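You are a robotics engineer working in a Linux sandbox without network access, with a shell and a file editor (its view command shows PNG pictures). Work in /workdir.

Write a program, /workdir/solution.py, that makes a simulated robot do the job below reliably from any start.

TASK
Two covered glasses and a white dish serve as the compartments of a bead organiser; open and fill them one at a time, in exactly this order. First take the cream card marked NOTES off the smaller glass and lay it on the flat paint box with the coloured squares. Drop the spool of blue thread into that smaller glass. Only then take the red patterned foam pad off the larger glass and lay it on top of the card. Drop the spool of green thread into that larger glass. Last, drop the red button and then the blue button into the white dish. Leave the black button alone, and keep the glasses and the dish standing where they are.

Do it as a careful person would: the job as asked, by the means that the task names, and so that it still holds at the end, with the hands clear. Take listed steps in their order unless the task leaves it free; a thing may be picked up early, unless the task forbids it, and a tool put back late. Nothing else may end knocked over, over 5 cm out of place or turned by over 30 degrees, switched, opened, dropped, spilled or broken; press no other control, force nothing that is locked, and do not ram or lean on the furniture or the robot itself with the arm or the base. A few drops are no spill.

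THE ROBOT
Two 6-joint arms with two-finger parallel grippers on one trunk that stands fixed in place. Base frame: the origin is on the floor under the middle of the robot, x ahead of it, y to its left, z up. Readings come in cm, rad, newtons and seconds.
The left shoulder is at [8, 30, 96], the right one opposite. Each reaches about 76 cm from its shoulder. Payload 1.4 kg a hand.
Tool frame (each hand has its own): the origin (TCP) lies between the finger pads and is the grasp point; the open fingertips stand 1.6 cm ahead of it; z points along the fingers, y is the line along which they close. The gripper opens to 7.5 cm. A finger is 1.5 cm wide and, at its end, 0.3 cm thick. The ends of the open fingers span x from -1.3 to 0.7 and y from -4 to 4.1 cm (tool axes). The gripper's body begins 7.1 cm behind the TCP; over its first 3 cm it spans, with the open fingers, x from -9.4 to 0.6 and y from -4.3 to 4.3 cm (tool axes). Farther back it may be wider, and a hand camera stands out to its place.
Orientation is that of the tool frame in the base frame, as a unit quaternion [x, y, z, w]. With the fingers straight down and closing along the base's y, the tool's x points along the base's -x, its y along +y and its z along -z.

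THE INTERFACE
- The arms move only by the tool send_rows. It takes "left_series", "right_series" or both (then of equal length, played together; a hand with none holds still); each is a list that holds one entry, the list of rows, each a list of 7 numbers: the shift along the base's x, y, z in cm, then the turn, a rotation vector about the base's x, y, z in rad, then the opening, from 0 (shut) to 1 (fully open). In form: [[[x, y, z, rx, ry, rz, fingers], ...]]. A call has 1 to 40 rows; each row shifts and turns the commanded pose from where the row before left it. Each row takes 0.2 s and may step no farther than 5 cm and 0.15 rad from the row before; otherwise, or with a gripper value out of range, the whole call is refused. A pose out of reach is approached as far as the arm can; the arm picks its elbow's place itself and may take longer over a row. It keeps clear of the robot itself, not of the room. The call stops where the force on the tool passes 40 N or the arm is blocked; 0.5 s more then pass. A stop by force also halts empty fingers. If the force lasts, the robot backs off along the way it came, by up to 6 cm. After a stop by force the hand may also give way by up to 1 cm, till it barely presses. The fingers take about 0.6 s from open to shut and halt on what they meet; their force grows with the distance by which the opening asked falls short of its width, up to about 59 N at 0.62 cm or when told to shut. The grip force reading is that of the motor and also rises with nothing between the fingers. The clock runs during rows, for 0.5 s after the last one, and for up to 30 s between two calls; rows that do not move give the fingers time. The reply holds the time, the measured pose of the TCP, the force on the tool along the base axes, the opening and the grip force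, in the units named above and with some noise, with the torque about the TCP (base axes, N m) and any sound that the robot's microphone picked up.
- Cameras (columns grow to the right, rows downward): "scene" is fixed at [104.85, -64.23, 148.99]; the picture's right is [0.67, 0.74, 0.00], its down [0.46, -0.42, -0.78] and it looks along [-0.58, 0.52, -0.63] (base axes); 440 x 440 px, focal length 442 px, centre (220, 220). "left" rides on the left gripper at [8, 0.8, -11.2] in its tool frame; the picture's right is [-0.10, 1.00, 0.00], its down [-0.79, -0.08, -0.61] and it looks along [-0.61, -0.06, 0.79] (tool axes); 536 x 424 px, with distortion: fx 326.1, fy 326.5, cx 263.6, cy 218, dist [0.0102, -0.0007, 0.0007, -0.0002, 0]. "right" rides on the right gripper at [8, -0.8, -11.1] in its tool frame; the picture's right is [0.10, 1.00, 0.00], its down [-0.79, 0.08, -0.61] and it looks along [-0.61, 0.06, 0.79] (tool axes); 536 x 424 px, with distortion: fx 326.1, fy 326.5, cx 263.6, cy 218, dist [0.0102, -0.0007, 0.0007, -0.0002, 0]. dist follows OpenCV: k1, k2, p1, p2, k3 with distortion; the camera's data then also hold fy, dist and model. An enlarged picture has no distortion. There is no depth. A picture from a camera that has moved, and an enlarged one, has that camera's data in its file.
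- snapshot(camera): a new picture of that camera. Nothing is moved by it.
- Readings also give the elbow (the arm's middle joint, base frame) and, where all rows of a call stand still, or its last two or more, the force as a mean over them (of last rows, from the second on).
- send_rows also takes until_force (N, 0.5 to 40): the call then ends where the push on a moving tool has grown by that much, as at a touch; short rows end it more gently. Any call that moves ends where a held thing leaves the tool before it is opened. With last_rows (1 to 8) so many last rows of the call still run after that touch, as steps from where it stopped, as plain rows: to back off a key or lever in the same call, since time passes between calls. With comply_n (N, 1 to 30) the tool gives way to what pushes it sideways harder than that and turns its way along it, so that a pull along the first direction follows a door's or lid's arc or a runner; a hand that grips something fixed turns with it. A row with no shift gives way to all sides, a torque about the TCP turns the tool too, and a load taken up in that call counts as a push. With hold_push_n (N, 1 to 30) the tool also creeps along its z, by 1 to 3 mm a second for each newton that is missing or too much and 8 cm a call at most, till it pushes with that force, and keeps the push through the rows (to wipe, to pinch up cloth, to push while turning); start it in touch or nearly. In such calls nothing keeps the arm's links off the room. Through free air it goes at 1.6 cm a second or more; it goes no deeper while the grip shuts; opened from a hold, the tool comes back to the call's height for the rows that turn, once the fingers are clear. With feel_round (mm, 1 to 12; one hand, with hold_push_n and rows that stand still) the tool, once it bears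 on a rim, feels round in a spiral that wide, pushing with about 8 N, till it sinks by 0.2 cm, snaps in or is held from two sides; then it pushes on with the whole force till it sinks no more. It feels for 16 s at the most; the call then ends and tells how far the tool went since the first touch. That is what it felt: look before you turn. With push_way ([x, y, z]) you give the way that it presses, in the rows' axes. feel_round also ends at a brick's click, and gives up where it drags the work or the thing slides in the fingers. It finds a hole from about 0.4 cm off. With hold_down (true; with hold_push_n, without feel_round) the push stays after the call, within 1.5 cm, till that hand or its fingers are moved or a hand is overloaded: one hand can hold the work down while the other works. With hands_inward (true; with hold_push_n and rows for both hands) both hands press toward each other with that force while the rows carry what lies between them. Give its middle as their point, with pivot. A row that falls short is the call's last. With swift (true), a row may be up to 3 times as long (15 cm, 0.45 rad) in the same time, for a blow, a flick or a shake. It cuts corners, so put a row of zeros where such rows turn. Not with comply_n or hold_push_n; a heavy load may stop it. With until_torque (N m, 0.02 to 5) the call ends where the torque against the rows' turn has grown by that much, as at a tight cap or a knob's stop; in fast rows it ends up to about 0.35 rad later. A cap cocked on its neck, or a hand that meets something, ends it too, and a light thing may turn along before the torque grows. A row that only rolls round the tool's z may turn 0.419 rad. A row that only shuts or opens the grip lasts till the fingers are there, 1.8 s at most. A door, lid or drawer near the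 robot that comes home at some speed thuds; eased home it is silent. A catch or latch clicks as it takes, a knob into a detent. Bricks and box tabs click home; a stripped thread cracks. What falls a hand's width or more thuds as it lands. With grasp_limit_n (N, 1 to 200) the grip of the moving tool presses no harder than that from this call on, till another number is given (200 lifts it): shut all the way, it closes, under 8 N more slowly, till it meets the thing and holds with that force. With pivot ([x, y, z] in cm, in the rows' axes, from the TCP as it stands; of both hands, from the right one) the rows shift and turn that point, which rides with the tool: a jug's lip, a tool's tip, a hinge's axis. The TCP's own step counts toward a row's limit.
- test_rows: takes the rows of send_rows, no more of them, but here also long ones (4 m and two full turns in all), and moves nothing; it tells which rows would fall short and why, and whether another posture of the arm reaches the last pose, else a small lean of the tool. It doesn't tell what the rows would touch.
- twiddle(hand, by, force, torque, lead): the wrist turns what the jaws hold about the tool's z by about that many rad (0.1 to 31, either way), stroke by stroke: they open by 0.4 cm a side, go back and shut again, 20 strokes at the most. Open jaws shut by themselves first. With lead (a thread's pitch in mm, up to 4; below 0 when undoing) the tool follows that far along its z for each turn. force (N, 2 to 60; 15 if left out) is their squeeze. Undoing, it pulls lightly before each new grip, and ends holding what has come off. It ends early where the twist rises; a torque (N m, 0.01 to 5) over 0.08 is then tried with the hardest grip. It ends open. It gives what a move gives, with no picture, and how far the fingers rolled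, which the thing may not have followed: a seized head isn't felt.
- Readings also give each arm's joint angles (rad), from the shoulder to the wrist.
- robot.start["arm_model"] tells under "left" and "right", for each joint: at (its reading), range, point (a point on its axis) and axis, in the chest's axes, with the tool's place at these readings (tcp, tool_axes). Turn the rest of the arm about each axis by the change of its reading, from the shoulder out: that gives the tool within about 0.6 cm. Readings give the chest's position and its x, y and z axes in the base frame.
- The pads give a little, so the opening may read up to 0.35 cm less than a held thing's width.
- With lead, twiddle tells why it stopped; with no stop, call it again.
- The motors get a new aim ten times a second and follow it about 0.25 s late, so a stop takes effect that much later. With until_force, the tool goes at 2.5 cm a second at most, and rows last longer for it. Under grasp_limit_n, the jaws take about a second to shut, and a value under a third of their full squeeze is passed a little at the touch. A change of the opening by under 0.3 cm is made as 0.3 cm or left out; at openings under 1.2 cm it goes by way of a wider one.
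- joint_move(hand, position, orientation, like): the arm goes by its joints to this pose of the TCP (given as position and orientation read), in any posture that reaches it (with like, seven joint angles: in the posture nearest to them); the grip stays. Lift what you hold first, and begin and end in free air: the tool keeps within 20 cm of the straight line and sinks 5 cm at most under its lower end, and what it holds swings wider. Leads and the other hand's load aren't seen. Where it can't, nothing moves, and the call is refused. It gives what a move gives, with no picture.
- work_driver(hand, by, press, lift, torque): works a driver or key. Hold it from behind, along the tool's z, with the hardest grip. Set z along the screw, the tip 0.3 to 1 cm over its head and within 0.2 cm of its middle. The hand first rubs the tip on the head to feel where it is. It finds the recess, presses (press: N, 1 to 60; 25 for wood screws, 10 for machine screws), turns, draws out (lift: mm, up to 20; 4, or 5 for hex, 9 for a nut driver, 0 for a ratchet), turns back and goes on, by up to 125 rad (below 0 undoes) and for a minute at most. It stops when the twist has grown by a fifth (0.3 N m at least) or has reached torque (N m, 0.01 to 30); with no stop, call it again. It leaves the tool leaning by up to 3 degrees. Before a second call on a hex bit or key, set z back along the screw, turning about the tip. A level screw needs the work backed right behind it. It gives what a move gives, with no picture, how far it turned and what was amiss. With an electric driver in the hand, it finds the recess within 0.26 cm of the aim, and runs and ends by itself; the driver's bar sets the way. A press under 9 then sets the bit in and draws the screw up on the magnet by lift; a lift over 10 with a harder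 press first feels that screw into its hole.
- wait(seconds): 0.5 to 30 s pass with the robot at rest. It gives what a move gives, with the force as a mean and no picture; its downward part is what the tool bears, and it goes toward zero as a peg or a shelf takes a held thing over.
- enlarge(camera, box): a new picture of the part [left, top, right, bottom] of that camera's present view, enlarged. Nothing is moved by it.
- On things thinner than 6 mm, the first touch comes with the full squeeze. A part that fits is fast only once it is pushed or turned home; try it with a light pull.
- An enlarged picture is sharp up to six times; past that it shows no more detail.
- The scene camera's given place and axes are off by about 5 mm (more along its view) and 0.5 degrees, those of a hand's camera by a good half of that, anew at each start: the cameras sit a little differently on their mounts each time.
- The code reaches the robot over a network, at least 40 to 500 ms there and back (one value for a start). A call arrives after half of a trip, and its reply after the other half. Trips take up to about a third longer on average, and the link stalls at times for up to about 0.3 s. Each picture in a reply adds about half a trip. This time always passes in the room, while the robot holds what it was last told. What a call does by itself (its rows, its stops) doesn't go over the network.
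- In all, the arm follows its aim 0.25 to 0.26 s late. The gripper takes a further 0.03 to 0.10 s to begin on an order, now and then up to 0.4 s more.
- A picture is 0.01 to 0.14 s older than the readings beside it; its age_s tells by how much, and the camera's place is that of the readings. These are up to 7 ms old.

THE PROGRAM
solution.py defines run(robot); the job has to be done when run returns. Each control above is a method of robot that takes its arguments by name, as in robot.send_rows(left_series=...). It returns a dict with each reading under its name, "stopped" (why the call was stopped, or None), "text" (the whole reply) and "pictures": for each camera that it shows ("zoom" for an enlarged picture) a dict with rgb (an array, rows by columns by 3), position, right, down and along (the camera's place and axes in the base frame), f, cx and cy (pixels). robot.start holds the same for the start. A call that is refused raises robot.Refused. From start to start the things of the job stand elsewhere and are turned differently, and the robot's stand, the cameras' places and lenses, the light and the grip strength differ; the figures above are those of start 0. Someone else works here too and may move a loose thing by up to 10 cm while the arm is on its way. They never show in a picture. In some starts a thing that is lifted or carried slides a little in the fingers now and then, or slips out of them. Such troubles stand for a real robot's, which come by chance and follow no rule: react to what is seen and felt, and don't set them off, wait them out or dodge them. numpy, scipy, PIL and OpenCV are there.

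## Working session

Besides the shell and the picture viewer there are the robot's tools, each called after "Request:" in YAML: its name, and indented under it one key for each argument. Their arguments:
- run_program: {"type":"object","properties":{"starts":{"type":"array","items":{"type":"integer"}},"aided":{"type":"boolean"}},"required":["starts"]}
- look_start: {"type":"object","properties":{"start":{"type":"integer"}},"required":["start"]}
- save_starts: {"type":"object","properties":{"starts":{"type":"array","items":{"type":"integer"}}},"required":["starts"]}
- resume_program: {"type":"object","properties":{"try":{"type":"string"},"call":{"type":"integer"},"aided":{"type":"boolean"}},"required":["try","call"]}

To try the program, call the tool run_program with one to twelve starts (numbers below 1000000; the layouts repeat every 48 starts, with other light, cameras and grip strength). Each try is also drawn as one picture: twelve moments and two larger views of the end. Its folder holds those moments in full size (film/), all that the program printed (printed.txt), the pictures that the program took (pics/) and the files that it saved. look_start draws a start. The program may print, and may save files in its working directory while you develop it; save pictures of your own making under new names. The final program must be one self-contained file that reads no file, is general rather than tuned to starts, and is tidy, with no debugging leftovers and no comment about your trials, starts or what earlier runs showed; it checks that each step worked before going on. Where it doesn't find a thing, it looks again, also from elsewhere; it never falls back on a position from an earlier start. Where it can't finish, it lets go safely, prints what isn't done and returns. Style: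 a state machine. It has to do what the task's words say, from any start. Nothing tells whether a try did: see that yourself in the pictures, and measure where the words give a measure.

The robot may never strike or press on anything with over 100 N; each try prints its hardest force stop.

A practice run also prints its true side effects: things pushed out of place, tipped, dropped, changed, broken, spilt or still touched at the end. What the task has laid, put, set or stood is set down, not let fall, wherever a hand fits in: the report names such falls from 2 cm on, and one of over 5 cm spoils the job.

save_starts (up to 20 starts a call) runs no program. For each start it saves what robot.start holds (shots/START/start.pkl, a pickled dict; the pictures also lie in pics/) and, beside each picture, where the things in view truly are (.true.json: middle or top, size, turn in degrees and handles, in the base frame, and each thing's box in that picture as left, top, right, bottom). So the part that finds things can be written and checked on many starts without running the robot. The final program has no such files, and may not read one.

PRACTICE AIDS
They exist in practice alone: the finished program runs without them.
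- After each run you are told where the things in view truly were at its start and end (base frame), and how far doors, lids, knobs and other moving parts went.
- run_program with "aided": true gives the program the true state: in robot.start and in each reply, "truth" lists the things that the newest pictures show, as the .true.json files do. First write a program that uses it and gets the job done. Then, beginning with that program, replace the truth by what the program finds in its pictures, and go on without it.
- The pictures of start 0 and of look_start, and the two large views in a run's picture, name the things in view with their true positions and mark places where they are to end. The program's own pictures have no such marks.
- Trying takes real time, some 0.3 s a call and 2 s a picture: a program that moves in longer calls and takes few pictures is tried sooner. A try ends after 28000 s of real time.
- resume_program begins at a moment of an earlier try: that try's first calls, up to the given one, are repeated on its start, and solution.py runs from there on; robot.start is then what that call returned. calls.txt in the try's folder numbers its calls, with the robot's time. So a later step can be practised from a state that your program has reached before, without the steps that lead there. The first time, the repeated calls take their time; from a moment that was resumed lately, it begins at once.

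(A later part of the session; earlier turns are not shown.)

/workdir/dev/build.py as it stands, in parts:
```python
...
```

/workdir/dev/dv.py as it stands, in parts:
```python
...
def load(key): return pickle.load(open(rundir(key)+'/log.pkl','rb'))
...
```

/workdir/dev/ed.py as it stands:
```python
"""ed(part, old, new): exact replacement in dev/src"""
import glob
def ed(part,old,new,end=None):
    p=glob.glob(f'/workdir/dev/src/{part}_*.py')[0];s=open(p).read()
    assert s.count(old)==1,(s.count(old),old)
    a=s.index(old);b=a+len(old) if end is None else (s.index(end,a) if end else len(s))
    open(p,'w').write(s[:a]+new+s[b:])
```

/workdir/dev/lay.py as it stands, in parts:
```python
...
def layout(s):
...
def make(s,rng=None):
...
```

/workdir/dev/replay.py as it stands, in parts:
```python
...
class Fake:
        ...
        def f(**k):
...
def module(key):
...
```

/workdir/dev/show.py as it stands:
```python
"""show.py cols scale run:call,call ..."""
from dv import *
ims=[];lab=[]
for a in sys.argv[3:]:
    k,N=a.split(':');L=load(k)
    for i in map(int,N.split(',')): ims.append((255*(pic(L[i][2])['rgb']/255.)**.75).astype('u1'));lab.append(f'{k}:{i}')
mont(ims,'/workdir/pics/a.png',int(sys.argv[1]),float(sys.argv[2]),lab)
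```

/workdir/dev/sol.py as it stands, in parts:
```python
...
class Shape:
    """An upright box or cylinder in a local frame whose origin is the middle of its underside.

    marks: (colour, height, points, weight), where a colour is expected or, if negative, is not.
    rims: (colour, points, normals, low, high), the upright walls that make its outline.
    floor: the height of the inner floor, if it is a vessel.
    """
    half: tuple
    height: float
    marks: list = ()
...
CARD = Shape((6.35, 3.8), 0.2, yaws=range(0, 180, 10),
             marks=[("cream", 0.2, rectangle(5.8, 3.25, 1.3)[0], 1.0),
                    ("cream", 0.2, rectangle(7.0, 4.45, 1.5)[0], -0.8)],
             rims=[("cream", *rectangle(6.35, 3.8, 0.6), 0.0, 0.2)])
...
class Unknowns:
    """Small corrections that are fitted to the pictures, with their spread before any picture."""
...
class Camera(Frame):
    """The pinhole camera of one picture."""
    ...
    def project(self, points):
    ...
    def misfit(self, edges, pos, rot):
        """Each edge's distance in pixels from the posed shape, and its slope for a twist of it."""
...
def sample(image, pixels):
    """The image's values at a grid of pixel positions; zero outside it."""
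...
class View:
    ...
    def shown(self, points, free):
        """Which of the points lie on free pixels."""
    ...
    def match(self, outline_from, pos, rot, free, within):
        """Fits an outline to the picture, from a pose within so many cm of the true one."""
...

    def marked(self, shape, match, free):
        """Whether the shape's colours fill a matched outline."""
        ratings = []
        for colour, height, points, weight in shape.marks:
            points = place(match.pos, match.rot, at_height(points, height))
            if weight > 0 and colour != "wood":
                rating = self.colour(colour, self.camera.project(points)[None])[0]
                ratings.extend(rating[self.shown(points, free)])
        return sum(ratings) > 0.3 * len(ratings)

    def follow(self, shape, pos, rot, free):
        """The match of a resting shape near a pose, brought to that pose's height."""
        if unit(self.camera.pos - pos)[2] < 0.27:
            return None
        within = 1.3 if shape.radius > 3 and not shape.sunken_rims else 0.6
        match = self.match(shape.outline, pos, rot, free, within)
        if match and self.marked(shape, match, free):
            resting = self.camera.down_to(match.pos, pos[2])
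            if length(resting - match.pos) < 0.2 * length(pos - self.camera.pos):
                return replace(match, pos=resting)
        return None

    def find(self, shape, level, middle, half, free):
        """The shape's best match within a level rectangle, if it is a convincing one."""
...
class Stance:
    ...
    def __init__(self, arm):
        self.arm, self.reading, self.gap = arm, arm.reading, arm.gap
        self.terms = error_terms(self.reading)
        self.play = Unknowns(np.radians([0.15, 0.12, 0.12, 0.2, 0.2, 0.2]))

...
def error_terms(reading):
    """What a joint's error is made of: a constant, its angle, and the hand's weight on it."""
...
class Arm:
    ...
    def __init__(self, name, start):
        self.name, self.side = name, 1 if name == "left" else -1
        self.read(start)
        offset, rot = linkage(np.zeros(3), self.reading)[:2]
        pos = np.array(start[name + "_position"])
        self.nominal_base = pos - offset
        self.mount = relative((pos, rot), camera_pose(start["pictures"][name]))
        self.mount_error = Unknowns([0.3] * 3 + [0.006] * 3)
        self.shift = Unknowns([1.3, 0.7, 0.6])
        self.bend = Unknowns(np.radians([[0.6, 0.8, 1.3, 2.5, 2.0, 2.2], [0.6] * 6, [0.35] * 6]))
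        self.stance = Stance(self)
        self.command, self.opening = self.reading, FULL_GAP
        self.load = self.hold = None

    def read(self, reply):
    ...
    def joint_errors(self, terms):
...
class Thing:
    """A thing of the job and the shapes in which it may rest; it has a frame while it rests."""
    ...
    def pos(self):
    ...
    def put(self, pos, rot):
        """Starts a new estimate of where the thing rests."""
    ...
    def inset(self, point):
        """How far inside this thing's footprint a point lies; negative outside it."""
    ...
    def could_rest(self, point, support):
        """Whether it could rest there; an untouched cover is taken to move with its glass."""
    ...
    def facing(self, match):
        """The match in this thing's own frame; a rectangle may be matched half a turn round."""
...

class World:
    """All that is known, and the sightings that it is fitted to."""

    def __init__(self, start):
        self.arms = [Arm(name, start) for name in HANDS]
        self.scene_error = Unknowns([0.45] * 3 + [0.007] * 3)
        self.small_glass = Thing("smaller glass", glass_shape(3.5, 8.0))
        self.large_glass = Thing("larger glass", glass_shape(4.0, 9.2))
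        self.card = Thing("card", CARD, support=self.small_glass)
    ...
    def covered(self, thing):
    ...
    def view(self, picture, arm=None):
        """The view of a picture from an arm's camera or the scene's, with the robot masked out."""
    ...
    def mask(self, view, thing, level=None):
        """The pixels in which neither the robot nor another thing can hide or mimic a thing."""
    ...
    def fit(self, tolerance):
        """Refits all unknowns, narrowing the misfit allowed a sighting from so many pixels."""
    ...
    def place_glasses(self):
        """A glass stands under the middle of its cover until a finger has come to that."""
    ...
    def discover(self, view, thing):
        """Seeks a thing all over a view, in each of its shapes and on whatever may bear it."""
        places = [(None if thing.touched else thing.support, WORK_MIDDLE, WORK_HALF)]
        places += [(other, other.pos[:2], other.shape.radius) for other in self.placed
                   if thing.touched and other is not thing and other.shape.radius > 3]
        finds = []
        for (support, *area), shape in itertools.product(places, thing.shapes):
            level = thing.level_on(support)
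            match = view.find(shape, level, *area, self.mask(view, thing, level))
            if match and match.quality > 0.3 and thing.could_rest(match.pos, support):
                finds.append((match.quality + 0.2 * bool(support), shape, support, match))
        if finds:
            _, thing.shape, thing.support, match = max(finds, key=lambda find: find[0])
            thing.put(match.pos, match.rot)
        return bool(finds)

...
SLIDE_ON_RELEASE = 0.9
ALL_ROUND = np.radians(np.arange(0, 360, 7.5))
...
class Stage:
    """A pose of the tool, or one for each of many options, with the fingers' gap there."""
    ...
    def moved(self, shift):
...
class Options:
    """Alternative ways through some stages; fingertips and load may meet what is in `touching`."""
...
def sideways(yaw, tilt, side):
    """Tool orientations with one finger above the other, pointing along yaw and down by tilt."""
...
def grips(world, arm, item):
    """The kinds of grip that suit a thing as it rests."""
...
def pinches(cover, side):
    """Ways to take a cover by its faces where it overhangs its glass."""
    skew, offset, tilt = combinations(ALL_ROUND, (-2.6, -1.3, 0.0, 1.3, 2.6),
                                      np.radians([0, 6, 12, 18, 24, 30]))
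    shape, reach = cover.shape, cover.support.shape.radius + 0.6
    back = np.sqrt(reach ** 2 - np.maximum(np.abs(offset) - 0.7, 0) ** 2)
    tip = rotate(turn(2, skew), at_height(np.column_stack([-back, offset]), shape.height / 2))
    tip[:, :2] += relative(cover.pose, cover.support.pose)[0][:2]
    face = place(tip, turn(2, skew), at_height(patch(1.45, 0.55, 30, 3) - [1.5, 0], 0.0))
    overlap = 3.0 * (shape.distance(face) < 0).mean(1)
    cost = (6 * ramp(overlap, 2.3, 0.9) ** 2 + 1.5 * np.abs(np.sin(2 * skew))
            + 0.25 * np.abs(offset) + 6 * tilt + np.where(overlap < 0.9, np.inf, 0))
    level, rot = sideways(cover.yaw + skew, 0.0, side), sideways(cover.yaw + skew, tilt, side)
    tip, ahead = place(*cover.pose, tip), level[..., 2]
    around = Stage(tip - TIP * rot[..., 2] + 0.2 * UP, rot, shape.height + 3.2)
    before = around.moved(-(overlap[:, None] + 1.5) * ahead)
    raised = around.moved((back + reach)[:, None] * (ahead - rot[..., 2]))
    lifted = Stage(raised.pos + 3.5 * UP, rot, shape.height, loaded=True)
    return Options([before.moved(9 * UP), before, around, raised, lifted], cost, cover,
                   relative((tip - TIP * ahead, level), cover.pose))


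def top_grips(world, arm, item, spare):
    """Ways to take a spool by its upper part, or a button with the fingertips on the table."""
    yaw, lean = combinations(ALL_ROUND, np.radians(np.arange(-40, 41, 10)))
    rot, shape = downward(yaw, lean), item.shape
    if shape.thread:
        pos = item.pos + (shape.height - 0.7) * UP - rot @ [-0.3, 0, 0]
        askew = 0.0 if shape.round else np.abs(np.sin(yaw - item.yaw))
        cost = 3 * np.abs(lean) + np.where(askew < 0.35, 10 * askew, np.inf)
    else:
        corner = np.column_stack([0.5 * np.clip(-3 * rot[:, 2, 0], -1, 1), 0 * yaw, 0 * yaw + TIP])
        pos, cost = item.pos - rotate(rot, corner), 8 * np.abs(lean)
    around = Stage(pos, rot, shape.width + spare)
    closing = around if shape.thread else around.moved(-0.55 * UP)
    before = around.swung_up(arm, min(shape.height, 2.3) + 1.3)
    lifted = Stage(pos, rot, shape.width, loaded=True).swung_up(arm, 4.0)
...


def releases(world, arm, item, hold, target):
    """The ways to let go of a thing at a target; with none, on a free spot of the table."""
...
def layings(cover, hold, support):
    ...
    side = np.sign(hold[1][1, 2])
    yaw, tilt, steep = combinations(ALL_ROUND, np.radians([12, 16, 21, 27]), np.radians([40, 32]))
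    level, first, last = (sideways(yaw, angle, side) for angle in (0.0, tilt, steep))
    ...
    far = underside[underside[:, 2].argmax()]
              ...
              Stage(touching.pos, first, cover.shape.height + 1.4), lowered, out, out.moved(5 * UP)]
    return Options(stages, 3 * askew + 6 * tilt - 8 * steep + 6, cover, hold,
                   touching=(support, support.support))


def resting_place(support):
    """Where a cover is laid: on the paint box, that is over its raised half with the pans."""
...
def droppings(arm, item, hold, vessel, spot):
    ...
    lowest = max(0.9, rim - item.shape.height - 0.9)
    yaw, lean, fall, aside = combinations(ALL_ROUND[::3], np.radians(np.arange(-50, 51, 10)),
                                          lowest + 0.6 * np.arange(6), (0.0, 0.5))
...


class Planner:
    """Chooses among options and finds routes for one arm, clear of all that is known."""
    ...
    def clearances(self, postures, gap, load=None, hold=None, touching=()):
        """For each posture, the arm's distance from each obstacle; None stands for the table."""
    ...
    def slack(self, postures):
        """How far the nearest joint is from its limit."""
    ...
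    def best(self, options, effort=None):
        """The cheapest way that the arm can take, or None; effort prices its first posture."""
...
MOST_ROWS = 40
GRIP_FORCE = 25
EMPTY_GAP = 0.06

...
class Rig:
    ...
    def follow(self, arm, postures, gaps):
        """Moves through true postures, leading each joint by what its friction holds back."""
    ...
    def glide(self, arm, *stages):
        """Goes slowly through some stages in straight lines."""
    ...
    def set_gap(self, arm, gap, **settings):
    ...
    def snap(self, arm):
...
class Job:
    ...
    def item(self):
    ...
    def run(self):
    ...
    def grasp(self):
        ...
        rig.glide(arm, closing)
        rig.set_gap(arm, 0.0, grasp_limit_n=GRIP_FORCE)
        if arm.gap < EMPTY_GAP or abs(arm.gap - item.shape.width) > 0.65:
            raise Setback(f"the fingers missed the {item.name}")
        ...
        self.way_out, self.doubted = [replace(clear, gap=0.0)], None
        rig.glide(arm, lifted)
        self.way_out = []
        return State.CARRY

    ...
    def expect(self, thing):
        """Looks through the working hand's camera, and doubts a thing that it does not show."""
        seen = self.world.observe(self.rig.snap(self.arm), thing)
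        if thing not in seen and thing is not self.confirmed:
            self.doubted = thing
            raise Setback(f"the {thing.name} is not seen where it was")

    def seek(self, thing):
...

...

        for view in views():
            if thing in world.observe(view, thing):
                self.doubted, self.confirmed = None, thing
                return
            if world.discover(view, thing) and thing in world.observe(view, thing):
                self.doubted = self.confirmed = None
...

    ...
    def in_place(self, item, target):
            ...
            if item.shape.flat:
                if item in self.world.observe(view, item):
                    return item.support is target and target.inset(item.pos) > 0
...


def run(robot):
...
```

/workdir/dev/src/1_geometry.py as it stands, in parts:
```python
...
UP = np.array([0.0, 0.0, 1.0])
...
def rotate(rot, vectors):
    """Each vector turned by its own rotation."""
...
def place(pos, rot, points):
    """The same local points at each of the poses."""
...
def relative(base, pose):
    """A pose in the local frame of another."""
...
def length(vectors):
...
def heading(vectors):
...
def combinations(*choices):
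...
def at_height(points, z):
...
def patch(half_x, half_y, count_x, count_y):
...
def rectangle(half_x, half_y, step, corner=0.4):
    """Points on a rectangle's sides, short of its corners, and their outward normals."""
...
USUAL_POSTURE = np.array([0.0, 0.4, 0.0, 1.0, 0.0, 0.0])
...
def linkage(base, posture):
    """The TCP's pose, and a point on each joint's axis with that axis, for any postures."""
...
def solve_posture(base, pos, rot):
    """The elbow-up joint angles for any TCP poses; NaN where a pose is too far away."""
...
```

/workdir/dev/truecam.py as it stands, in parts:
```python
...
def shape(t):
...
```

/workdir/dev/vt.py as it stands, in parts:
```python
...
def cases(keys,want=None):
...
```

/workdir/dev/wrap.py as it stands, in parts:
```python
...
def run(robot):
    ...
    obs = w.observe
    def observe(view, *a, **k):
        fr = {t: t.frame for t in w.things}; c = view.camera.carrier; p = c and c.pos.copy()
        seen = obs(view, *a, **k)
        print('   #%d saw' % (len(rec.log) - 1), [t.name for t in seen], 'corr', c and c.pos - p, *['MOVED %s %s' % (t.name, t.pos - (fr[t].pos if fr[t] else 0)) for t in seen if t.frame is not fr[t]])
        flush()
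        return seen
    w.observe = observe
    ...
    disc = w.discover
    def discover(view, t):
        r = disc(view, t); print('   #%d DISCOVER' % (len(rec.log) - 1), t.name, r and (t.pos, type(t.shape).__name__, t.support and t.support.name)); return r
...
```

```bash
cd /workdir/dev && cat > t13.py <<'EOF'
from vt import *
R10=[os.path.basename(d) for d in glob.glob('../runs/010_*')]
for key in R10:
  A=[];B=[];C=[]
  for w,v in cases([key],lambda c:c['step'] and c['step'][0]=='card'):
    b=w.box;P=place(*b.pose,at_height(patch(6,2,9,4)+[0,3.4],.2))
    if v.shown(P,w.mask(v,b)).mean()>.9 and (w.card.support is not b or key.endswith('t2')):
        m=v.find(CARD,81.6,b.pos[:2],8,w.mask(v,w.card,81.6))
        h=np.median(sample(v.hues,v.camera.project(P)[None])[0],0);A.append(h[:3])
        if m and b.inset(m.pos)>0: print('FALSE',v.tag,m.quality,h)
    c=w.card
    if c.frame and not(key.endswith('t2') and v.case['i']>45):
        P=place(*c.pose,at_height(rectangle(5.8,3.25,1.3)[0],.2))
        if v.shown(P,v.free).mean()>.9:
            B.append(np.median(sample(v.hues,v.camera.project(P)[None])[0],0)[:3]);m=v.find(CARD,c.level,c.pos[:2],8,v.free);C.append(m.quality if m else 0)
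  if A and B: print(key,'lid',np.min(A,0),np.max(A,0),'card',np.min(B,0),np.max(B,0),np.sort(C))
EOF
ulimit -v 3000000; timeout 550 python t13.py; python show.py 4 .9 010_start1:88 010_start13:51,67,71,75 010_start25:112 010_start35:50,103 010_start43:48,93 010_start2:141,162
```

```text
010_start25 lid [-0.2   0.28  0.43] [-0.18  0.3   0.57] card [-0.14  0.14  0.32] [-0.13  0.19  0.51] [0.63 0.68 0.94 0.94 0.97 0.97]
010_start5 lid [-0.17  0.24  0.2 ] [-0.16  0.27  0.42] card [-0.21  0.12  0.08] [-0.11  0.14  0.43] [0.57 0.89 0.97 0.97 0.97 0.97]
010_start13 lid [-0.18  0.26  0.3 ] [-0.16  0.28  0.55] card [-0.15  0.13  0.21] [-0.13  0.19  0.54] [0.43 0.77 0.81 0.9  0.93 0.93 0.94 0.95]
010_start37 lid [-0.16  0.24  0.2 ] [-0.15  0.26  0.28] card [-0.13  0.13  0.31] [-0.12  0.15  0.41] [0.59 0.63 0.71 0.74 0.91 0.99]
010_start19 lid [-0.17  0.25  0.16] [-0.15  0.27  0.36] card [-0.14  0.14  0.34] [-0.12  0.17  0.43] [0.73 0.9  0.93 0.94 0.94]
010_start15 lid [-0.19  0.24  0.39] [-0.15  0.29  0.7 ] card [-0.14  0.15  0.43] [-0.13  0.18  0.47] [0.84 0.94 0.94 0.95 0.95 0.95 0.95]
FALSE 2:38 0.22252102221664485 [-0.12  0.18  0.09  0.  ]
010_start2 lid [-0.16  0.18  0.05] [-0.12  0.26  0.36] card [-0.13  0.12  0.28] [-0.12  0.15  0.4 ] [0.82 0.94 0.96 0.96 0.99]
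010_start35 lid [-0.18  0.25  0.28] [-0.16  0.28  0.44] card [-0.15  0.13  0.37] [-0.13  0.18  0.48] [0.69 0.75 0.86 0.94 0.98 0.98]
010_start17 lid [-0.17  0.24  0.21] [-0.15  0.28  0.49] card [-0.13  0.13  0.06] [-0.11  0.16  0.49] [0.73 0.85 0.86 0.89 0.94 0.95 0.96]
FALSE 43:7 0.38026374127684515 [-0.15  0.25  0.31  0.  ]
010_start43 lid [-0.19  0.25  0.31] [-0.15  0.3   0.63] card [-0.13  0.12  0.05] [-0.1   0.18  0.47] [0.8  0.88 0.92 0.92 0.92 0.92]
010_start47 lid [-0.19  0.25  0.27] [-0.16  0.29  0.71] card [-0.13  0.13  0.24] [-0.11  0.17  0.47] [0.73 0.81 0.85 0.87 0.95 0.97 0.98 0.98]
010_start1 lid [-0.2   0.25  0.29] [-0.16  0.31  0.66] card [-0.13  0.14  0.32] [-0.12  0.15  0.36] [0.9  0.93 0.95 0.96 0.96]
```

View /workdir/pics/a.png

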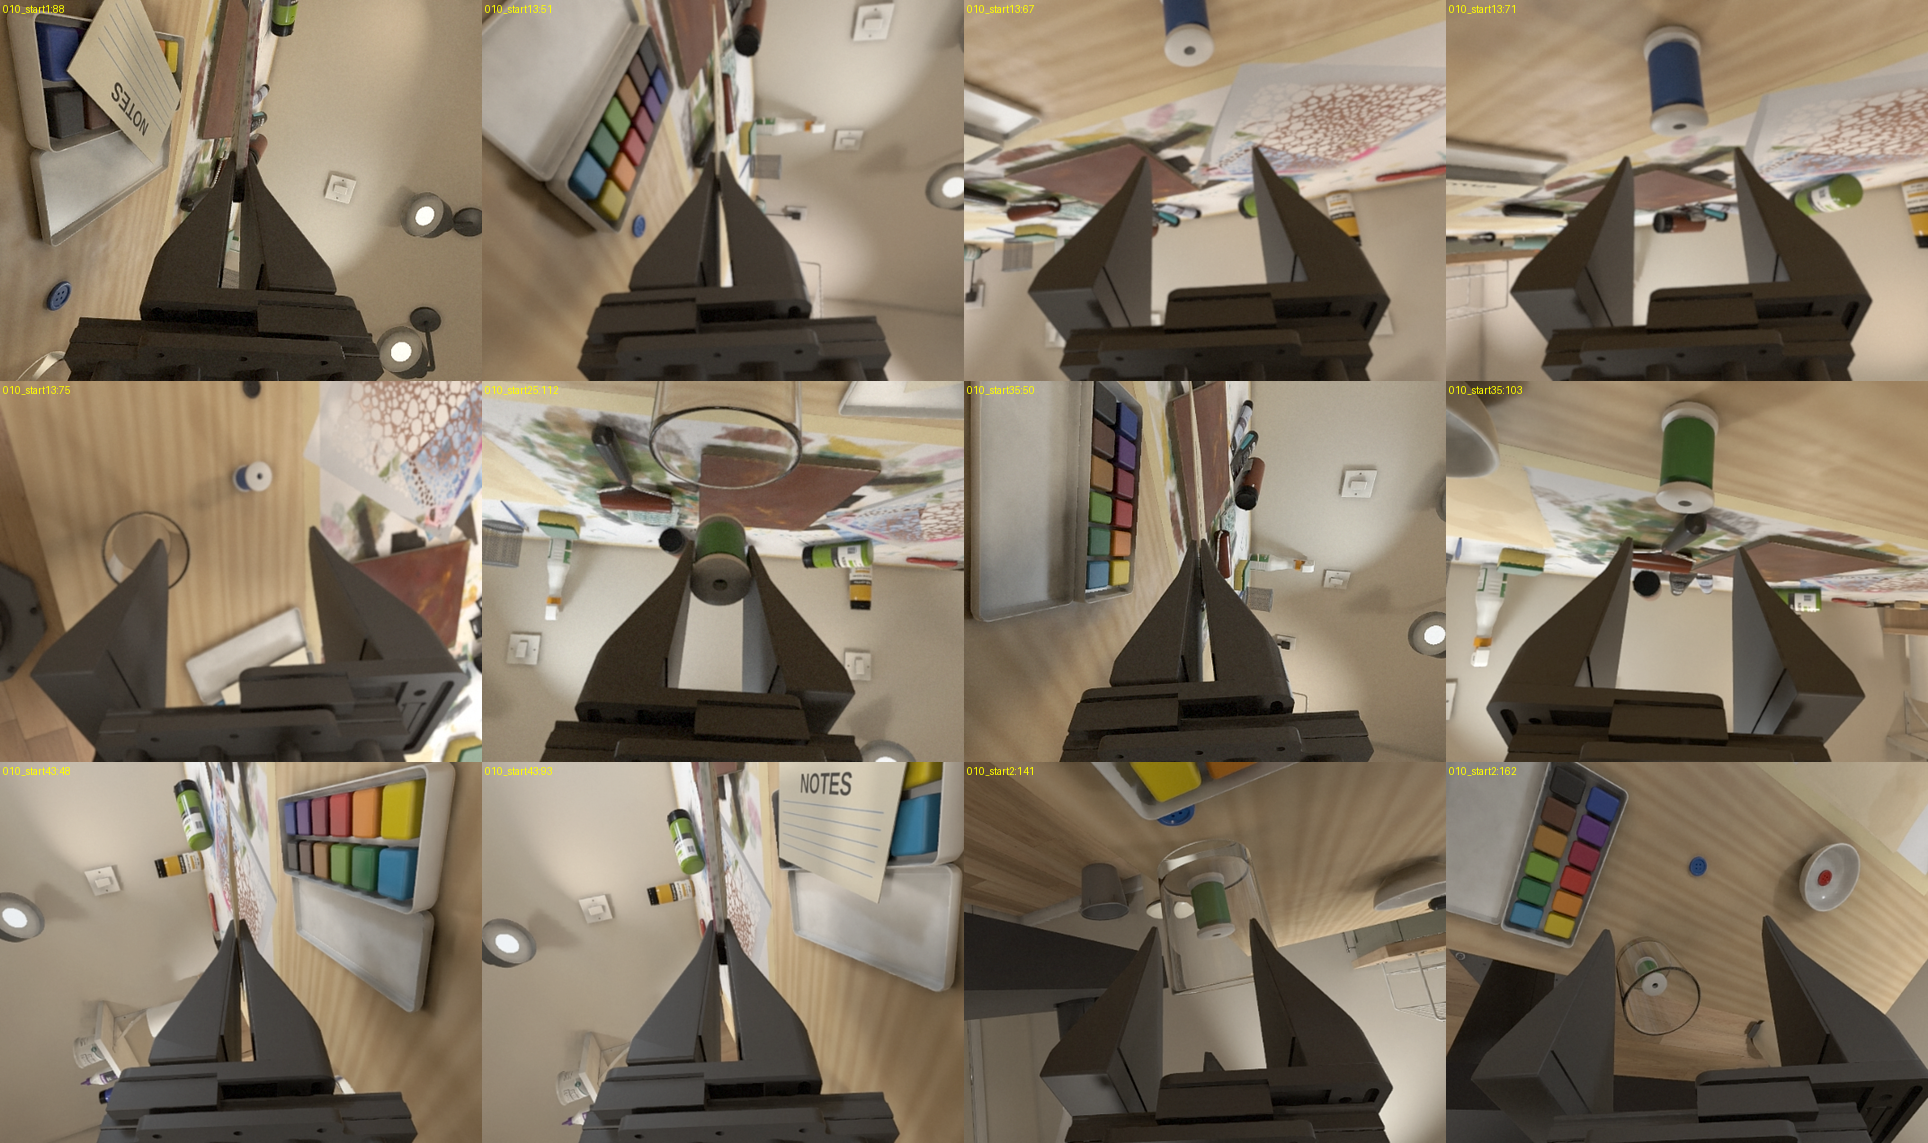

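```bash
cd /workdir/dev && cat > t14.py <<'EOF'
"""replay; per observation: offset of each match from the prediction; final fit"""
from replay import *
from lay import layout
os.makedirs('/tmp/rp',exist_ok=True);os.chdir('/tmp/rp')
for key in sys.argv[1:]:
    m=module(key);F=Fake(load(key));J=[];m._HOOKS.append(lambda job,rec:J.append(job));out=[]
    la=m.Thing.lies_at
    def lies_at(t,match):
        e,s=match.camera.misfit(t.facing(match).edges,*t.pose);off=np.percentile(np.abs(e)/length(s[:,:3]),80)
        if off>.35 and not t.touched and off<3: out.append('%d %s %.2f'%(F.i,t.name,off))
        return la(t,match)
    m.Thing.lies_at=lies_at
    with contextlib.redirect_stdout(io.StringIO()): m.run(F)
    w=J[0].world;print(key,out)
    print('  rms',np.sort([np.sqrt(np.mean(mm.camera.misfit(mm.edges,f.pos,f.rot)[0]**2)) for f,mm in w.sightings])[::-1][:12])
    for a in w.arms: print('  ',a.shift.value,np.degrees(a.bend.value).round(1))
EOF
ulimit -v 3000000; timeout 550 python t14.py 010_start13 010_start25 010_start35 010_start43 010_start47 010_start1 010_start17; grep -v '^$' ../runs/010_start13/printed.txt | sed -n 3p
```

```text
010_start13 ['54 paint box 0.45', '64 blue button 0.49', '67 blue spool 0.69', '75 blue spool 0.80', '78 blue spool 0.56', '80 blue spool 0.61', '80 black button 0.75', '87 blue spool 0.55', '94 blue button 0.38', '94 black button 0.66', '94 smaller glass 0.37', '100 smaller glass 0.40', '177 smaller glass 0.38']
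  rms [3.22 2.8  2.63 2.45 2.06 1.6  1.21 1.2  1.17 1.1  1.06 0.99]
   [ 2.27  0.34 -1.36] [ 0.4 -0.6 -1.9  7.1 -1.5 -2.   0.1 -0.7 -1.3 -0.7  0.3  0.   0.   0.1  0.5  0.5  0.2 -0.2]
   [-0.13  0.06 -0.12] [-0.2 -0.4 -0.1  0.2 -1.   2.6 -0.2  0.3 -0.  -0.1 -0.1  0.1  0.   0.1  0.2  0.1 -0.3 -0.2]
010_start25 ['137 white dish 0.41', '171 black button 0.43']
  rms [4.73 3.65 2.74 2.02 2.01 1.93 1.69 1.43 1.35 1.2  1.05 1.04]
   [ 1.21  0.09 -0.23] [ 0.3 -0.7  0.8  0.5 -0.7  3.2  0.   0.6  0.2  0.1  0.2  0.   0.  -0.   0.1  0.1  0.   0. ]
   [ 2.05 -0.16  0.24] [ 0.   0.9 -0.8  4.3  0.6 -1.1 -0.3  0.4 -0.1 -0.2 -0.1  0.1  0.   0.1 -0.1  0.3 -0.1 -0.1]
010_start35 ['101 green spool 0.36']
  rms [4.35 3.98 3.98 2.83 2.77 2.11 1.94 1.34 1.04 1.03 1.03 0.98]
   [ 1.45  0.27 -0.35] [ 0.2 -0.5 -0.2  1.7 -0.5 -2.8 -0.2  0.1 -0.3 -0.4 -0.3  0.1  0.   0.1  0.2  0.2 -0.   0.1]
   [-0.11 -0.01  0.1 ] [-0.7 -0.4 -0.1 -1.7  1.1  1.8 -0.1  0.5  0.1 -0.2  0.1  0.2  0.   0.3  0.2  0.  -0.1  0.1]
010_start43 []
  rms [2.7  1.89 1.89 1.72 1.39 1.38 1.32 1.27 1.22 1.04 1.   0.96]
   [ 0.48 -0.33 -0.44] [-0.1 -0.4 -0.2  0.3  1.2  0.3 -0.1  0.3 -0.  -0.3  0.1  0.   0.   0.  -0.   0.1 -0.   0.1]
   [-0.58 -0.07 -0.14] [ 0.1 -0.6  0.1 -2.4 -0.   1.6 -0.6  0.6 -0.  -0.1 -0.4  0.1  0.  -0.  -0.  -0.1  0.1  0.1]
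010_start47 ['43 card 0.36', '101 green spool 0.46', '101 red button 0.55', '103 green spool 0.39', '140 blue button 0.52', '142 blue button 0.46']
  rms [1.94 1.61 1.42 1.15 1.03 0.96 0.96 0.93 0.93 0.91 0.91 0.9 ]
   [-1.59 -0.16  0.26] [ 0.4 -0.1 -0.1 -1.9 -0.6  1.1 -0.2  0.5  0.  -0.2 -0.2  0.   0.   0.2  0.1 -0.1 -0.2 -0.2]
   [-0.06 -0.27  0.01] [-0.6 -1.2  1.3 -0.3  1.8  1.   0.2  0.6 -0.4 -0.6  0.1 -0.   0.   0.   0.3  0.2  0.   0.1]
010_start1 ['71 green spool 0.48', '71 blue button 0.39', '80 foam pad 0.52', '171 black button 0.48']
  rms [3.62 3.3  2.49 2.05 1.78 1.27 1.21 1.2  1.17 1.12 1.   0.92]
   [ 0.27 -0.1   0.02] [-0.3 -0.8  1.2 -0.5  1.4  3.4  0.2  0.4 -0.1 -0.1 -0.1  0.   0.   0.1  0.1  0.1 -0.4 -0.4]
   [ 0.34 -0.04 -0.1 ] [ 0.3 -0.2 -0.1  1.2 -0.6  2.9 -0.3  0.2 -0.2 -0.5  0.2  0.1  0.   0.1 -0.   0.1  0.2 -0.3]
010_start17 ['49 paint box 0.87', '62 black button 0.39', '91 red button 0.83', '112 red button 0.40', '121 red button 0.38', '133 white dish 0.51']
  rms [3.12 2.43 2.11 1.46 1.44 1.42 1.25 1.01 1.   0.91 0.91 0.9 ]
   [-0.37 -0.61 -0.11] [ 0.1 -0.4  0.4  0.1  0.   2.1 -0.3  0.2 -0.1  0.   0.   0.1  0.   0.1  0.3  0.3 -0.2  0. ]
   [ 0.12 -0.47 -0.29] [-0.5 -0.1 -0.3  1.7  2.  -2.4 -0.2  0.1 -0.1 -0.1  0.2  0.2  0.   0.3  0.2  0.3 -0.  -0.2]
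    {'foam pad': ([50.2, -13.1], 6), 'card': ([55.2, 27.5], 6), 'paint box': ([67.4, 7.5], 6), 'white dish': ([63.3, -35.2], 5), 'blue spool': ([67.6, 33.0], 6), 'green spool': ([63.5, -20.2], 8), 'red button': ([51.3, -30.2], 8), 'blue button': ([64.7, -4.6], 8), 'black button': ([69.3, 42.1], 2), 'smaller glass': ([55.2, 27.5], 0), 'larger glass': ([50.2, -13.1], 0)}
```

```bash
cd /workdir/dev && cat > t15.py <<'EOF'
"""refit with merged frames and wider priors"""
from replay import *
from lay import layout
os.makedirs('/tmp/rp',exist_ok=True);os.chdir('/tmp/rp')
for key in sys.argv[1:]:
    m=module(key);F=Fake(load(key));J=[];m._HOOKS.append(lambda job,rec:J.append(job));put=m.Thing.put;alias={};name={}
    def put2(t,p,r):
        old=t.frame;put(t,p,r);name[t.frame]=(t.name,t.touched)
        if old and length(old.pos-t.pos)<2 and not t.touched and t.shape.round and not 'glass' in t.name: alias[t.frame]=alias.get(old,old)
    m.Thing.put=put2;ci=m.Camera.__init__
    def c2(c,*a): ci(c,*a);c.i=F.i
    m.Camera.__init__=c2
    with contextlib.redirect_stdout(io.StringIO()): m.run(F)
    w=J[0].world;w.sightings=[(alias.get(f,f),x) for f,x in w.sightings];tr=layout(int(key.split('start')[1])%48)
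    for k in (1,3):
        for a in w.arms: a.bend.spread*=k;a.shift.spread*=k
        w.fit(60);w.fit(20)
        R=sorted([(round(float(np.sqrt(np.mean(x.camera.misfit(x.edges,f.pos,f.rot)[0]**2))),1),x.camera.i,name.get(f,'f')[0]) for f,x in w.sightings])[::-1]
        print(key,k,R[:6])
        for a in w.arms:
            P=np.degrees([s.play.value for s in {x.camera.carrier for f,x in w.sightings} if s and s.arm is a])
            print('  ',a.shift.value,np.degrees(a.bend.value).round(1),'play',np.sqrt((P**2).mean(0)),'e0',linkage(a.base,USUAL_POSTURE+a.joint_errors(m.error_terms(USUAL_POSTURE)))[0]-linkage(a.nominal_base,USUAL_POSTURE)[0])
EOF
ulimit -v 3000000; timeout 550 python t15.py 010_start13 010_start25 010_start47 010_start17
```

```text
010_start13 1 [(4.7, 69, 'blue spool'), (3.2, 123, 'green spool'), (2.8, 80, 'blue spool'), (2.6, 121, 'green spool'), (2.5, 80, 'black button'), (2.1, 169, 'white dish')]
   [ 2.16  0.3  -1.32] [ 0.3 -0.6 -2.   6.9 -1.5 -2.  -0.  -0.9 -1.6 -0.9  0.3  0.   0.   0.2  0.6  0.6  0.2 -0.3] play [0.14 0.1  0.1  0.19 0.11 0.13] e0 [-0.03 -0.08 -0.3 ]
   [-0.14  0.06 -0.11] [-0.1 -0.4 -0.1  0.2 -1.   2.6 -0.2  0.3 -0.  -0.1 -0.1  0.1  0.   0.1  0.2  0.1 -0.3 -0.2] play [0.1  0.03 0.03 0.07 0.11 0.06] e0 [-0.24 -0.12  0.02]
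010_start13 3 [(3.5, 69, 'blue spool'), (3.2, 123, 'green spool'), (2.6, 121, 'green spool'), (2.0, 169, 'white dish'), (2.0, 80, 'blue spool'), (1.9, 80, 'black button')]
   [ 2.39  0.44 -1.8 ] [ 0.4 -1.1 -4.6  7.7 -1.6 -2.1 -0.1 -1.8 -2.1 -1.6  0.1 -0.1  0.   0.7  2.1  0.3  0.2 -1.8] play [0.12 0.08 0.09 0.16 0.11 0.12] e0 [ 0.45  0.06 -0.19]
   [ 0.09  0.2  -0.09] [-0.2 -0.6 -0.4  0.2 -1.   2.5 -0.2  0.2 -0.  -0.  -0.4  0.   0.   0.4  0.5  0.  -0.7 -0.4] play [0.09 0.03 0.03 0.07 0.11 0.06] e0 [0.   0.01 0.04]
010_start25 1 [(4.6, 137, 'white dish'), (3.6, 160, 'white dish'), (2.7, 61, 'blue spool'), (2.0, 28, 'white dish'), (2.0, 21, 'white dish'), (1.9, 19, 'foam pad')]
   [ 1.21  0.09 -0.23] [ 0.3 -0.7  0.8  0.5 -0.7  3.2  0.   0.6  0.2  0.1  0.2  0.   0.  -0.   0.1  0.1  0.   0. ] play [0.08 0.05 0.03 0.06 0.09 0.12] e0 [ 0.57  0.3  -0.2 ]
   [ 2.04 -0.16  0.24] [ 0.   0.9 -0.8  4.3  0.6 -1.1 -0.3  0.4 -0.1 -0.2 -0.1  0.1  0.   0.1 -0.1  0.3 -0.1 -0.1] play [0.1  0.05 0.06 0.13 0.09 0.06] e0 [ 0.57 -0.05  0.09]
010_start25 3 [(4.4, 137, 'white dish'), (3.5, 160, 'white dish'), (2.8, 61, 'blue spool'), (2.1, 28, 'white dish'), (2.0, 21, 'white dish'), (1.8, 19, 'foam pad')]
   [ 1.7  -0.35 -0.35] [ 0.5 -0.9  1.1  0.6 -0.7  3.2  0.2  1.   0.2  0.3  0.5 -0.   0.  -0.2  0.2  0.3  0.2 -0. ] play [0.08 0.05 0.03 0.06 0.08 0.11] e0 [ 0.94  0.03 -0.21]
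   [ 2.51 -0.58  0.38] [ 0.3  1.9 -0.9  4.   0.6 -1.1 -0.5  0.7  0.   0.3 -0.4  0.1  0.  -0.5 -0.3  1.2 -0.3 -0.3] play [0.1  0.04 0.05 0.13 0.09 0.06] e0 [ 1.23 -0.33  0.05]
010_start47 1 [(1.9, 24, 'paint box'), (1.6, 26, 'f'), (1.4, 112, 'larger glass'), (1.1, 140, 'foam pad'), (1.0, 166, 'white dish'), (1.0, 151, 'white dish')]
   [-1.59 -0.16  0.26] [ 0.4 -0.1 -0.1 -1.9 -0.6  1.1 -0.2  0.5  0.  -0.2 -0.2  0.   0.   0.2  0.1 -0.1 -0.2 -0.2] play [0.09 0.05 0.03 0.08 0.09 0.08] e0 [-0.75  0.05  0.22]
   [-0.06 -0.27  0.01] [-0.6 -1.2  1.3 -0.3  1.8  1.   0.2  0.6 -0.4 -0.6  0.1 -0.   0.   0.   0.3  0.2  0.   0.1] play [0.11 0.06 0.05 0.09 0.13 0.1 ] e0 [-0.65 -0.06  0.05]
010_start47 3 [(2.0, 24, 'paint box'), (1.6, 26, 'f'), (1.4, 112, 'larger glass'), (1.2, 140, 'foam pad'), (1.0, 166, 'white dish'), (1.0, 151, 'white dish')]
   [-1.92 -0.31  0.27] [ 0.4 -0.1 -0.5 -1.9 -0.6  1.1 -0.2  0.5  0.1 -0.2 -0.4 -0.   0.   0.4  0.4 -0.2 -0.5 -0.5] play [0.09 0.05 0.03 0.07 0.09 0.08] e0 [-1.05 -0.14  0.25]
   [-0.25 -0.34 -0.17] [-0.8 -1.9  1.6 -0.4  1.8  0.9  0.4  0.7 -0.7 -0.8  0.2 -0.   0.  -0.1  0.9 -0.   0.1  0.5] play [0.11 0.06 0.04 0.1  0.13 0.09] e0 [-1.08 -0.24  0.03]
010_start17 1 [(3.1, 114, 'green spool'), (2.4, 112, 'green spool'), (2.1, 112, 'white dish'), (1.5, 159, 'white dish'), (1.4, 141, 'white dish'), (1.4, 23, 'paint box')]
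   [-0.37 -0.61 -0.11] [ 0.1 -0.4  0.4  0.1  0.   2.1 -0.3  0.2 -0.1  0.   0.   0.1  0.   0.1  0.3  0.3 -0.2  0. ] play [0.09 0.04 0.04 0.09 0.1  0.08] e0 [-0.7  -0.36 -0.18]
   [ 0.12 -0.47 -0.29] [-0.5 -0.1 -0.3  1.7  2.  -2.4 -0.2  0.1 -0.1 -0.1  0.2  0.2  0.   0.3  0.2  0.3 -0.  -0.2] play [0.07 0.07 0.05 0.07 0.11 0.09] e0 [-0.56 -0.4  -0.28]
010_start17 3 [(3.1, 114, 'green spool'), (2.5, 112, 'green spool'), (2.2, 112, 'white dish'), (1.5, 159, 'white dish'), (1.5, 23, 'paint box'), (1.4, 141, 'white dish')]
   [-0.48 -1.09 -0.08] [ 0.3 -0.6  0.4 -0.1 -0.   2.  -0.3  0.1  0.   0.2 -0.1  0.1  0.   0.3  0.3  0.7 -0.3  0. ] play [0.09 0.04 0.04 0.08 0.1  0.08] e0 [-0.79 -0.78 -0.18]
   [ 0.01 -0.89 -0.42] [-0.6 -0.9 -0.9  1.7  2.1 -2.5 -0.1 -0.1 -0.   0.2  0.5  0.1  0.   1.   0.6  0.7  0.2 -0.8] play [0.07 0.06 0.04 0.06 0.11 0.08] e0 [-0.55 -0.85 -0.25]
```

```bash
cd /workdir/dev && python - <<'EOF'
from ed import ed
ed(2,'''             marks=[("cream", 0.2, rectangle(5.8, 3.25, 1.3)[0], 1.0),
''','''             marks=[("cream", 0.2, rectangle(5.8, 3.25, 1.3)[0], 0.75),
                    ("line", 0.2, patch(2.2, 2.4, 12, 2), 0.8),
''')
ed(3,'    def marked','''    def presence(self, shape, pos, rot, free):
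        """From 0 to about 1, how well a posed shape's colours show where they should."""
        total = 0.0
        for colour, height, points, weight in shape.marks:
            points = place(pos, rot, at_height(points, height))
            points = points[self.shown(points, free)]
            if weight > 0 and len(points):
                total += weight * self.colour(colour, self.camera.project(points)[None]).mean()
        return total

''','    def follow')
ed(3,'self.marked(shape, match, free):','self.presence(shape, match.pos, match.rot, free) > 0.3:')
ed(4,'[0.15, 0.12, 0.12, 0.2, 0.2, 0.2]','[0.15, 0.18, 0.18, 0.22, 0.2, 0.2]')
ed(4,'[[0.6, 0.8, 1.3, 2.5, 2.0, 2.2], [0.6] * 6, [0.35] * 6]','[[0.6, 0.9, 1.5, 3.0, 2.0, 2.2], [0.8] * 6, [0.5] * 6]')
ed(4,'Unknowns([1.3, 0.7, 0.6])','Unknowns([1.5, 0.7, 0.7])')
ed(4,'    def lies_at','''    def offset(self, match):
        """About how many cm the match lies from the estimate, across the line of sight."""
        errors, slopes = match.camera.misfit(self.facing(match).edges, *self.pose)
        return np.percentile(np.abs(errors) / length(slopes[:, :3]), 80)


''','class World')
ed(4,'    def observe','''    def track(self, view, thing, wanted):
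        """The thing's match in a view, where it was or where it has been moved to, or None."""
        free = self.mask(view, thing)
        shown = view.shown(thing.hull, free).mean()
        match = view.follow(thing.shape, *thing.pose, free) if shown > 0.3 else None
        if not match and (shown > 0.7 or wanted):
            match = view.find(thing.shape, thing.level, thing.pos[:2], 13.0, free)
        if match and thing.offset(match) > (0.6 if thing.touched else 1.4):
            if (match.quality < (0.3 if wanted else 0.55)
                    or not thing.could_rest(match.pos, thing.support)):
                return None
            thing.put(match.pos, match.rot)
        return match

    def observe(self, view, wanted):
        """Refits the model to what a view shows, and tells whether the wanted thing is in that."""
        matches = {thing: match for thing in self.placed if not self.covered(thing)
                   and (match := self.track(view, thing, thing is wanted))}
        self.note(matches)
        if wanted in matches and wanted.offset(matches[wanted]) > 0.5:
            wanted.put(matches[wanted].pos, matches[wanted].rot)
            self.note({wanted: matches[wanted]})
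        if matches and view.camera.carrier:
            view.camera.carrier.arm.stance = view.camera.carrier
        return wanted in matches

    def note(self, matches):
        self.sightings += [(thing.frame, thing.facing(match)) for thing, match in matches.items()]
        self.fit(30)
        self.place_glasses()

''','    def discover')
ed(4,'match.quality > 0.3 and thing','match.quality > 0.4 and thing')
ed(7,'''        seen = self.world.observe(self.rig.snap(self.arm), thing)
        if thing not in seen and thing is not self.confirmed:
''','''        view = self.rig.snap(self.arm)
        if not (self.world.observe(view, thing) or thing is self.confirmed
                or view.presence(thing.shape, *thing.pose, view.free) > 0.6):
''')
ed(7,'            if thing in world.observe(view, thing):','            if world.observe(view, thing):')
ed(7,'and thing in world.observe(view, thing):','and world.observe(view, thing):')
ed(7,'if item in self.world.observe(view, item):','if self.world.observe(view, item):')
ed(7,'grasp_limit_n=GRIP_FORCE)','grasp_limit_n=LIGHT_GRIP)')
ed(7,'''        rig.glide(arm, lifted)
''','''        rig.glide(arm, lifted)
        rig.set_gap(arm, 0.0, grasp_limit_n=FIRM_GRIP)
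''')
ed(7,'abs(arm.gap - item.shape.width) > 0.65','not -0.65 < arm.gap - item.shape.width < 1.0')
ed(6,'GRIP_FORCE = 25\n','LIGHT_GRIP, FIRM_GRIP = 9, 25                                       # newtons\n')
ed(5,'''    raised = around''','''    wedged = around.moved(((back + reach) * np.minimum(tilt, 0.14))[:, None] * UP)
    lifted = Stage(around.pos + (back + reach)[:, None] * (ahead - rot[..., 2]) + 3.5 * UP, rot,
                   shape.height, loaded=True)
    return Options([before.moved(9 * UP), before, around, wedged, lifted], cost, cover,
''','                   relative((tip')
ed(5,'+ 0.25 * np.abs(offset) + 6 * tilt +','+ 0.25 * np.abs(offset) + 14 * tilt ** 2 +')
ed(5,'np.radians(np.arange(-40, 41, 10))','np.radians(np.arange(-80, 81, 10))')
ed(5,'''        pos, cost = item.pos - rotate(rot, corner), 8 * np.abs(lean)
''','''        pos = item.pos - rotate(rot, corner)
        cost = np.where(np.abs(lean) < 0.9, 8 * np.abs(lean), np.inf)
''')
ed(5,'np.radians(np.arange(-50, 51, 10))','np.radians(np.arange(-80, 81, 10))')
ed(5,'''    yaw, tilt, steep =''','''    yaw, tilt, steep, along = combinations(ALL_ROUND, np.radians([12, 16, 21, 27]),
                                           np.radians([40, 32]), (0.0, -1.2, 1.2, -2.4, 2.4))
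    level, first, last = (sideways(yaw, angle, side) for angle in (0.0, tilt, steep))
    flat = (resting_place(support) + np.outer(along, support.frame.rot[:, 0])
            - level @ (hold[0] + [0, 0, SLIDE_ON_RELEASE]))
''','    underside')
ed(5,'3 * askew + 6 * tilt - 8 * steep + 6, cover, hold,\n                   touching','3 * askew + 14 * tilt ** 2 - 8 * steep + 6 + 2 * np.abs(along), cover,\n                   hold, touching')
s=open('wrap.py').read().replace("seen = obs(view, *a, **k)","ok = obs(view, *a, **k); seen = [t for t in w.placed if any(f is t.frame and m.camera is view.camera for f, m in w.sightings)]").replace("        return seen","        return ok");open('wrap.py','w').write(s)
EOF
python build.py dev; ulimit -v 3000000; (timeout 550 python t7.py 1 > /tmp/o1 & timeout 550 python t13.py | cut -d' ' -f1,20- | cut -c1-100; wait); cat /tmp/o1
```

```text
long lines [1559]
1774 lines
010_start25 0.32] [-0.13  0.19  0.51] [0.62 0.69 0.92 0.93 0.96 0.97]
010_start5 [-0.11  0.14  0.43] [0.58 0.87 0.95 0.96 1.   1.01]
010_start13 [-0.13  0.19  0.54] [0.47 0.76 0.79 0.86 0.92 0.93 0.93 0.93]
010_start37 [-0.12  0.15  0.41] [0.61 0.64 0.74 0.79 0.93 1.  ]
010_start19  0.17  0.43] [0.73 0.89 0.91 0.92 0.94]
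010_start15 [-0.13  0.18  0.47] [0.82 0.92 0.94 0.94 0.94 0.94 0.95]
010_start2  0.15  0.4 ] [0.78 0.93 0.97 0.99 0.99]
010_start35  0.18  0.48] [0.71 0.72 0.81 0.91 0.97 0.98]
010_start17  0.16  0.49] [0.73 0.78 0.84 0.86 0.91 0.97 0.97]
010_start43 [-0.1   0.18  0.47] [0.8  0.85 0.92 0.92 0.93 0.93]
010_start47  0.17  0.47] [0.74 0.81 0.87 0.87 0.95 0.96 0.98 0.98]
010_start1 [-0.12  0.15  0.36] [0.89 0.91 0.94 0.95 0.96]
 0 l4 4/4 t6,21      r4 5/4 t18,21     ||  1 l4 6/5 t24,16     r4 5/4 t18,16     ||  2 l3 6/7 t24,27     l3 5/5 t12,21    
 3 r4 4/5 t12,21     r4 5/5 t18,21     ||  4 l4 5/6 t18,21     r4 5/5 t18,16     ||  5 l2 4/7 t24,21     r4 5/6 t12,12    
 6 l4 6/4 t24,21     l4 5/3 t18,12     ||  7 l2 4/7 t12,16     l2 6/5 t24,12     ||  8 r4 5/5 t12,12     l4 5/3 t12,12    
 9 l2 4/5 t18,21     l4 5/6 t18,16     || 10 l4 5/4 t24,16     r4 5/4 t12,12     || 11 l2 5/5 t18,21     l3 5/3 t12,16    
12 l4 5/4 t6,16      r4 5/3 t12,12     || 13 l4 5/4 t18,16     r4 5/3 t12,12     || 14 l2 5/5 t18,21     l4 5/4 t12,16    
15 r1 10/18 t18,21   l3 6/6 t24,12     || 16 l3 4/5 t18,21     r4 6/3 t12,16     || 17 l2 4/5 t24,21     l3 5/5 t12,21    
18 l4 5/6 t24,16     l4 5/4 t12,16     || 19 r4 4/4 t12,21     r4 6/4 t24,21     || 20 r4 4/7 t12,21     l4 6/3 t18,12    
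21 r4 5/4 t12,12     r4 5/3 t12,12     || 22 l2 4/4 t18,16     l4 5/6 t12,16     || 23 r4 4/5 t12,16     r4 5/3 t12,12    
24 r4 6/4 t6,16      r4 5/4 t18,12     || 25 l4 4/6 t18,12     r4 5/3 t12,12     || 26 l4 4/4 t18,21     r4 5/4 t18,12    
27 r4 5/4 t12,16     r4 5/5 t12,16     || 28 l4 4/5 t24,21     l4 5/4 t12,21     || 30 r4 4/5 t12,21     r4 5/3 t12,12    
31 l4 5/4 t18,16     l4 5/5 t12,16     || 32 l2 5/4 t18,21     r3 5/6 t12,16     || 33 l2 4/6 t12,16     l4 5/4 t12,16    
34 l4 7/7 t24,21     l4 5/5 t12,21     || 35 l2 6/4 t12,16     l4 5/4 t18,16     || 36 l4 6/3 t24,16     l4 5/4 t12,16    
37 l2 5/5 t18,16     l2 6/6 t24,21     || 38 r4 4/6 t12,21     l4 5/4 t12,12     || 39 l4 5/4 t18,16     r4 5/5 t12,12    
40 l4 5/5 t18,21     l4 5/3 t12,12     || 41 r4 4/5 t12,16     r4 5/4 t12,12     || 42 r4 4/4 t12,16     r4 5/3 t12,12    
43 l2 4/4 t12,16     l3 5/3 t12,16     || 44 l2 5/6 t18,16     r4 6/5 t24,16     || 45 l4 4/3 t12,16     l4 6/3 t12,12    
46 l4 4/6 t18,16     r4 5/4 t12,16     || 47 l2 4/4 t12,16     l4 5/3 t12,12    
```

```bash
cd /workdir/dev && cat >> lay.py <<'EOF'
def why(P,o,n=3):
    Q=np.array([solve_posture(P.arm.base,s.pos,s.rot) for s in o.stages]);sl=P.slack(Q);able=np.flatnonzero((sl.min(0)>-.3)&np.isfinite(o.cost))
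    if not len(able): print('   unreachable');return
    hold=o.hold and (np.broadcast_to(o.hold[0],(sl.shape[1],3))[able],np.broadcast_to(o.hold[1],(sl.shape[1],3,3))[able])
    C=np.array([P.clearances(q[able],s.gap,o.load,s.loaded and hold,o.touching) for s,q in zip(o.stages,Q)]);names=[t.name for t in P.world.placed if t is not o.load]+['plate','table','other','cam']
    m=np.minimum(C.min((0,2)),sl.min(0)[able]*20)
    for i in np.argsort(-m)[:n]:
        k=able[i];s,c=np.unravel_index(C[:,i].argmin(),C[:,i].shape);j=sl[:,k].argmin();z=o.stages[1].rot[k][:,2]
        print('   room %.1f'%C[s,i,c],names[c],'stage',s,'slack %.2f stage'%sl[j,k],j,Q[j,k],'yaw %.0f tilt %.0f'%(np.degrees(heading(z)),np.degrees(np.arcsin(-z[2]))))
EOF
cat > t16.py <<'EOF'
from lay import *
w,steps=make(15)
for a in w.arms:
    P=Planner(w,a)
    for o in grips(w,a,w.card):
        g=P.best(o);print(a.name,g and (g.cost,g.hold[0]))
        if g: why(P,releases(w,a,w.card,g.hold,w.box))
        else: why(P,o)
EOF
python t16.py
```

```text
left (np.float64(5.482217755114241), array([-0.  , -0.1 ,  5.68]))
   room 0.1 foam pad stage 2 slack 0.08 stage 4 [-0.08  0.36  1.04 -0.76 -0.48  1.9 ] yaw -38 tilt 21
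   room 0.0 foam pad stage 2 slack 0.08 stage 4 [-0.08  0.36  1.04 -0.76 -0.48  1.9 ] yaw -38 tilt 16
   room -0.0 foam pad stage 2 slack 0.08 stage 4 [-0.08  0.36  1.04 -0.76 -0.48  1.9 ] yaw -38 tilt 27
left (np.float64(4.467011113645709), array([0.  , 0.1 , 5.68]))
   room 0.1 smaller glass stage 3 slack 0.50 stage 0 [ 0.12  0.38  0.66 -0.48 -0.83 -1.14] yaw -45 tilt 21
   room 0.1 foam pad stage 3 slack 0.56 stage 4 [ 0.06  0.37  0.8  -0.39 -0.43 -1.17] yaw -30 tilt 27
   room 0.1 foam pad stage 3 slack 0.25 stage 1 [ 0.06  0.66  0.89 -1.22 -0.56 -1.39] yaw -30 tilt 16
right (np.float64(9.760512711963), array([ 2.6 , -0.1 ,  5.21]))
   room 0.4 white dish stage 4 slack 0.32 stage 3 [ 0.49  1.25 -0.76  0.25  0.67  1.06] yaw 75 tilt 27
   room 0.4 white dish stage 4 slack 0.32 stage 3 [ 0.49  1.25 -0.76  0.25  0.67  1.06] yaw 75 tilt 21
   room 0.4 white dish stage 4 slack 0.11 stage 3 [ 0.48  1.3  -0.97  0.56  0.6   0.95] yaw 75 tilt 21
right (np.float64(10.057279567810687), array([-2.6 ,  0.1 ,  5.21]))
   room -0.1 white dish stage 4 slack 0.04 stage 4 [ 0.54  0.77  0.22 -0.33  0.53 -1.94] yaw 68 tilt 12
   room -0.1 white dish stage 4 slack 0.04 stage 4 [ 0.54  0.77  0.22 -0.33  0.53 -1.94] yaw 68 tilt 21
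   room -0.1 white dish stage 4 slack 0.02 stage 4 [ 0.52  0.76  0.24 -0.33  0.55 -1.96] yaw 68 tilt 12
```

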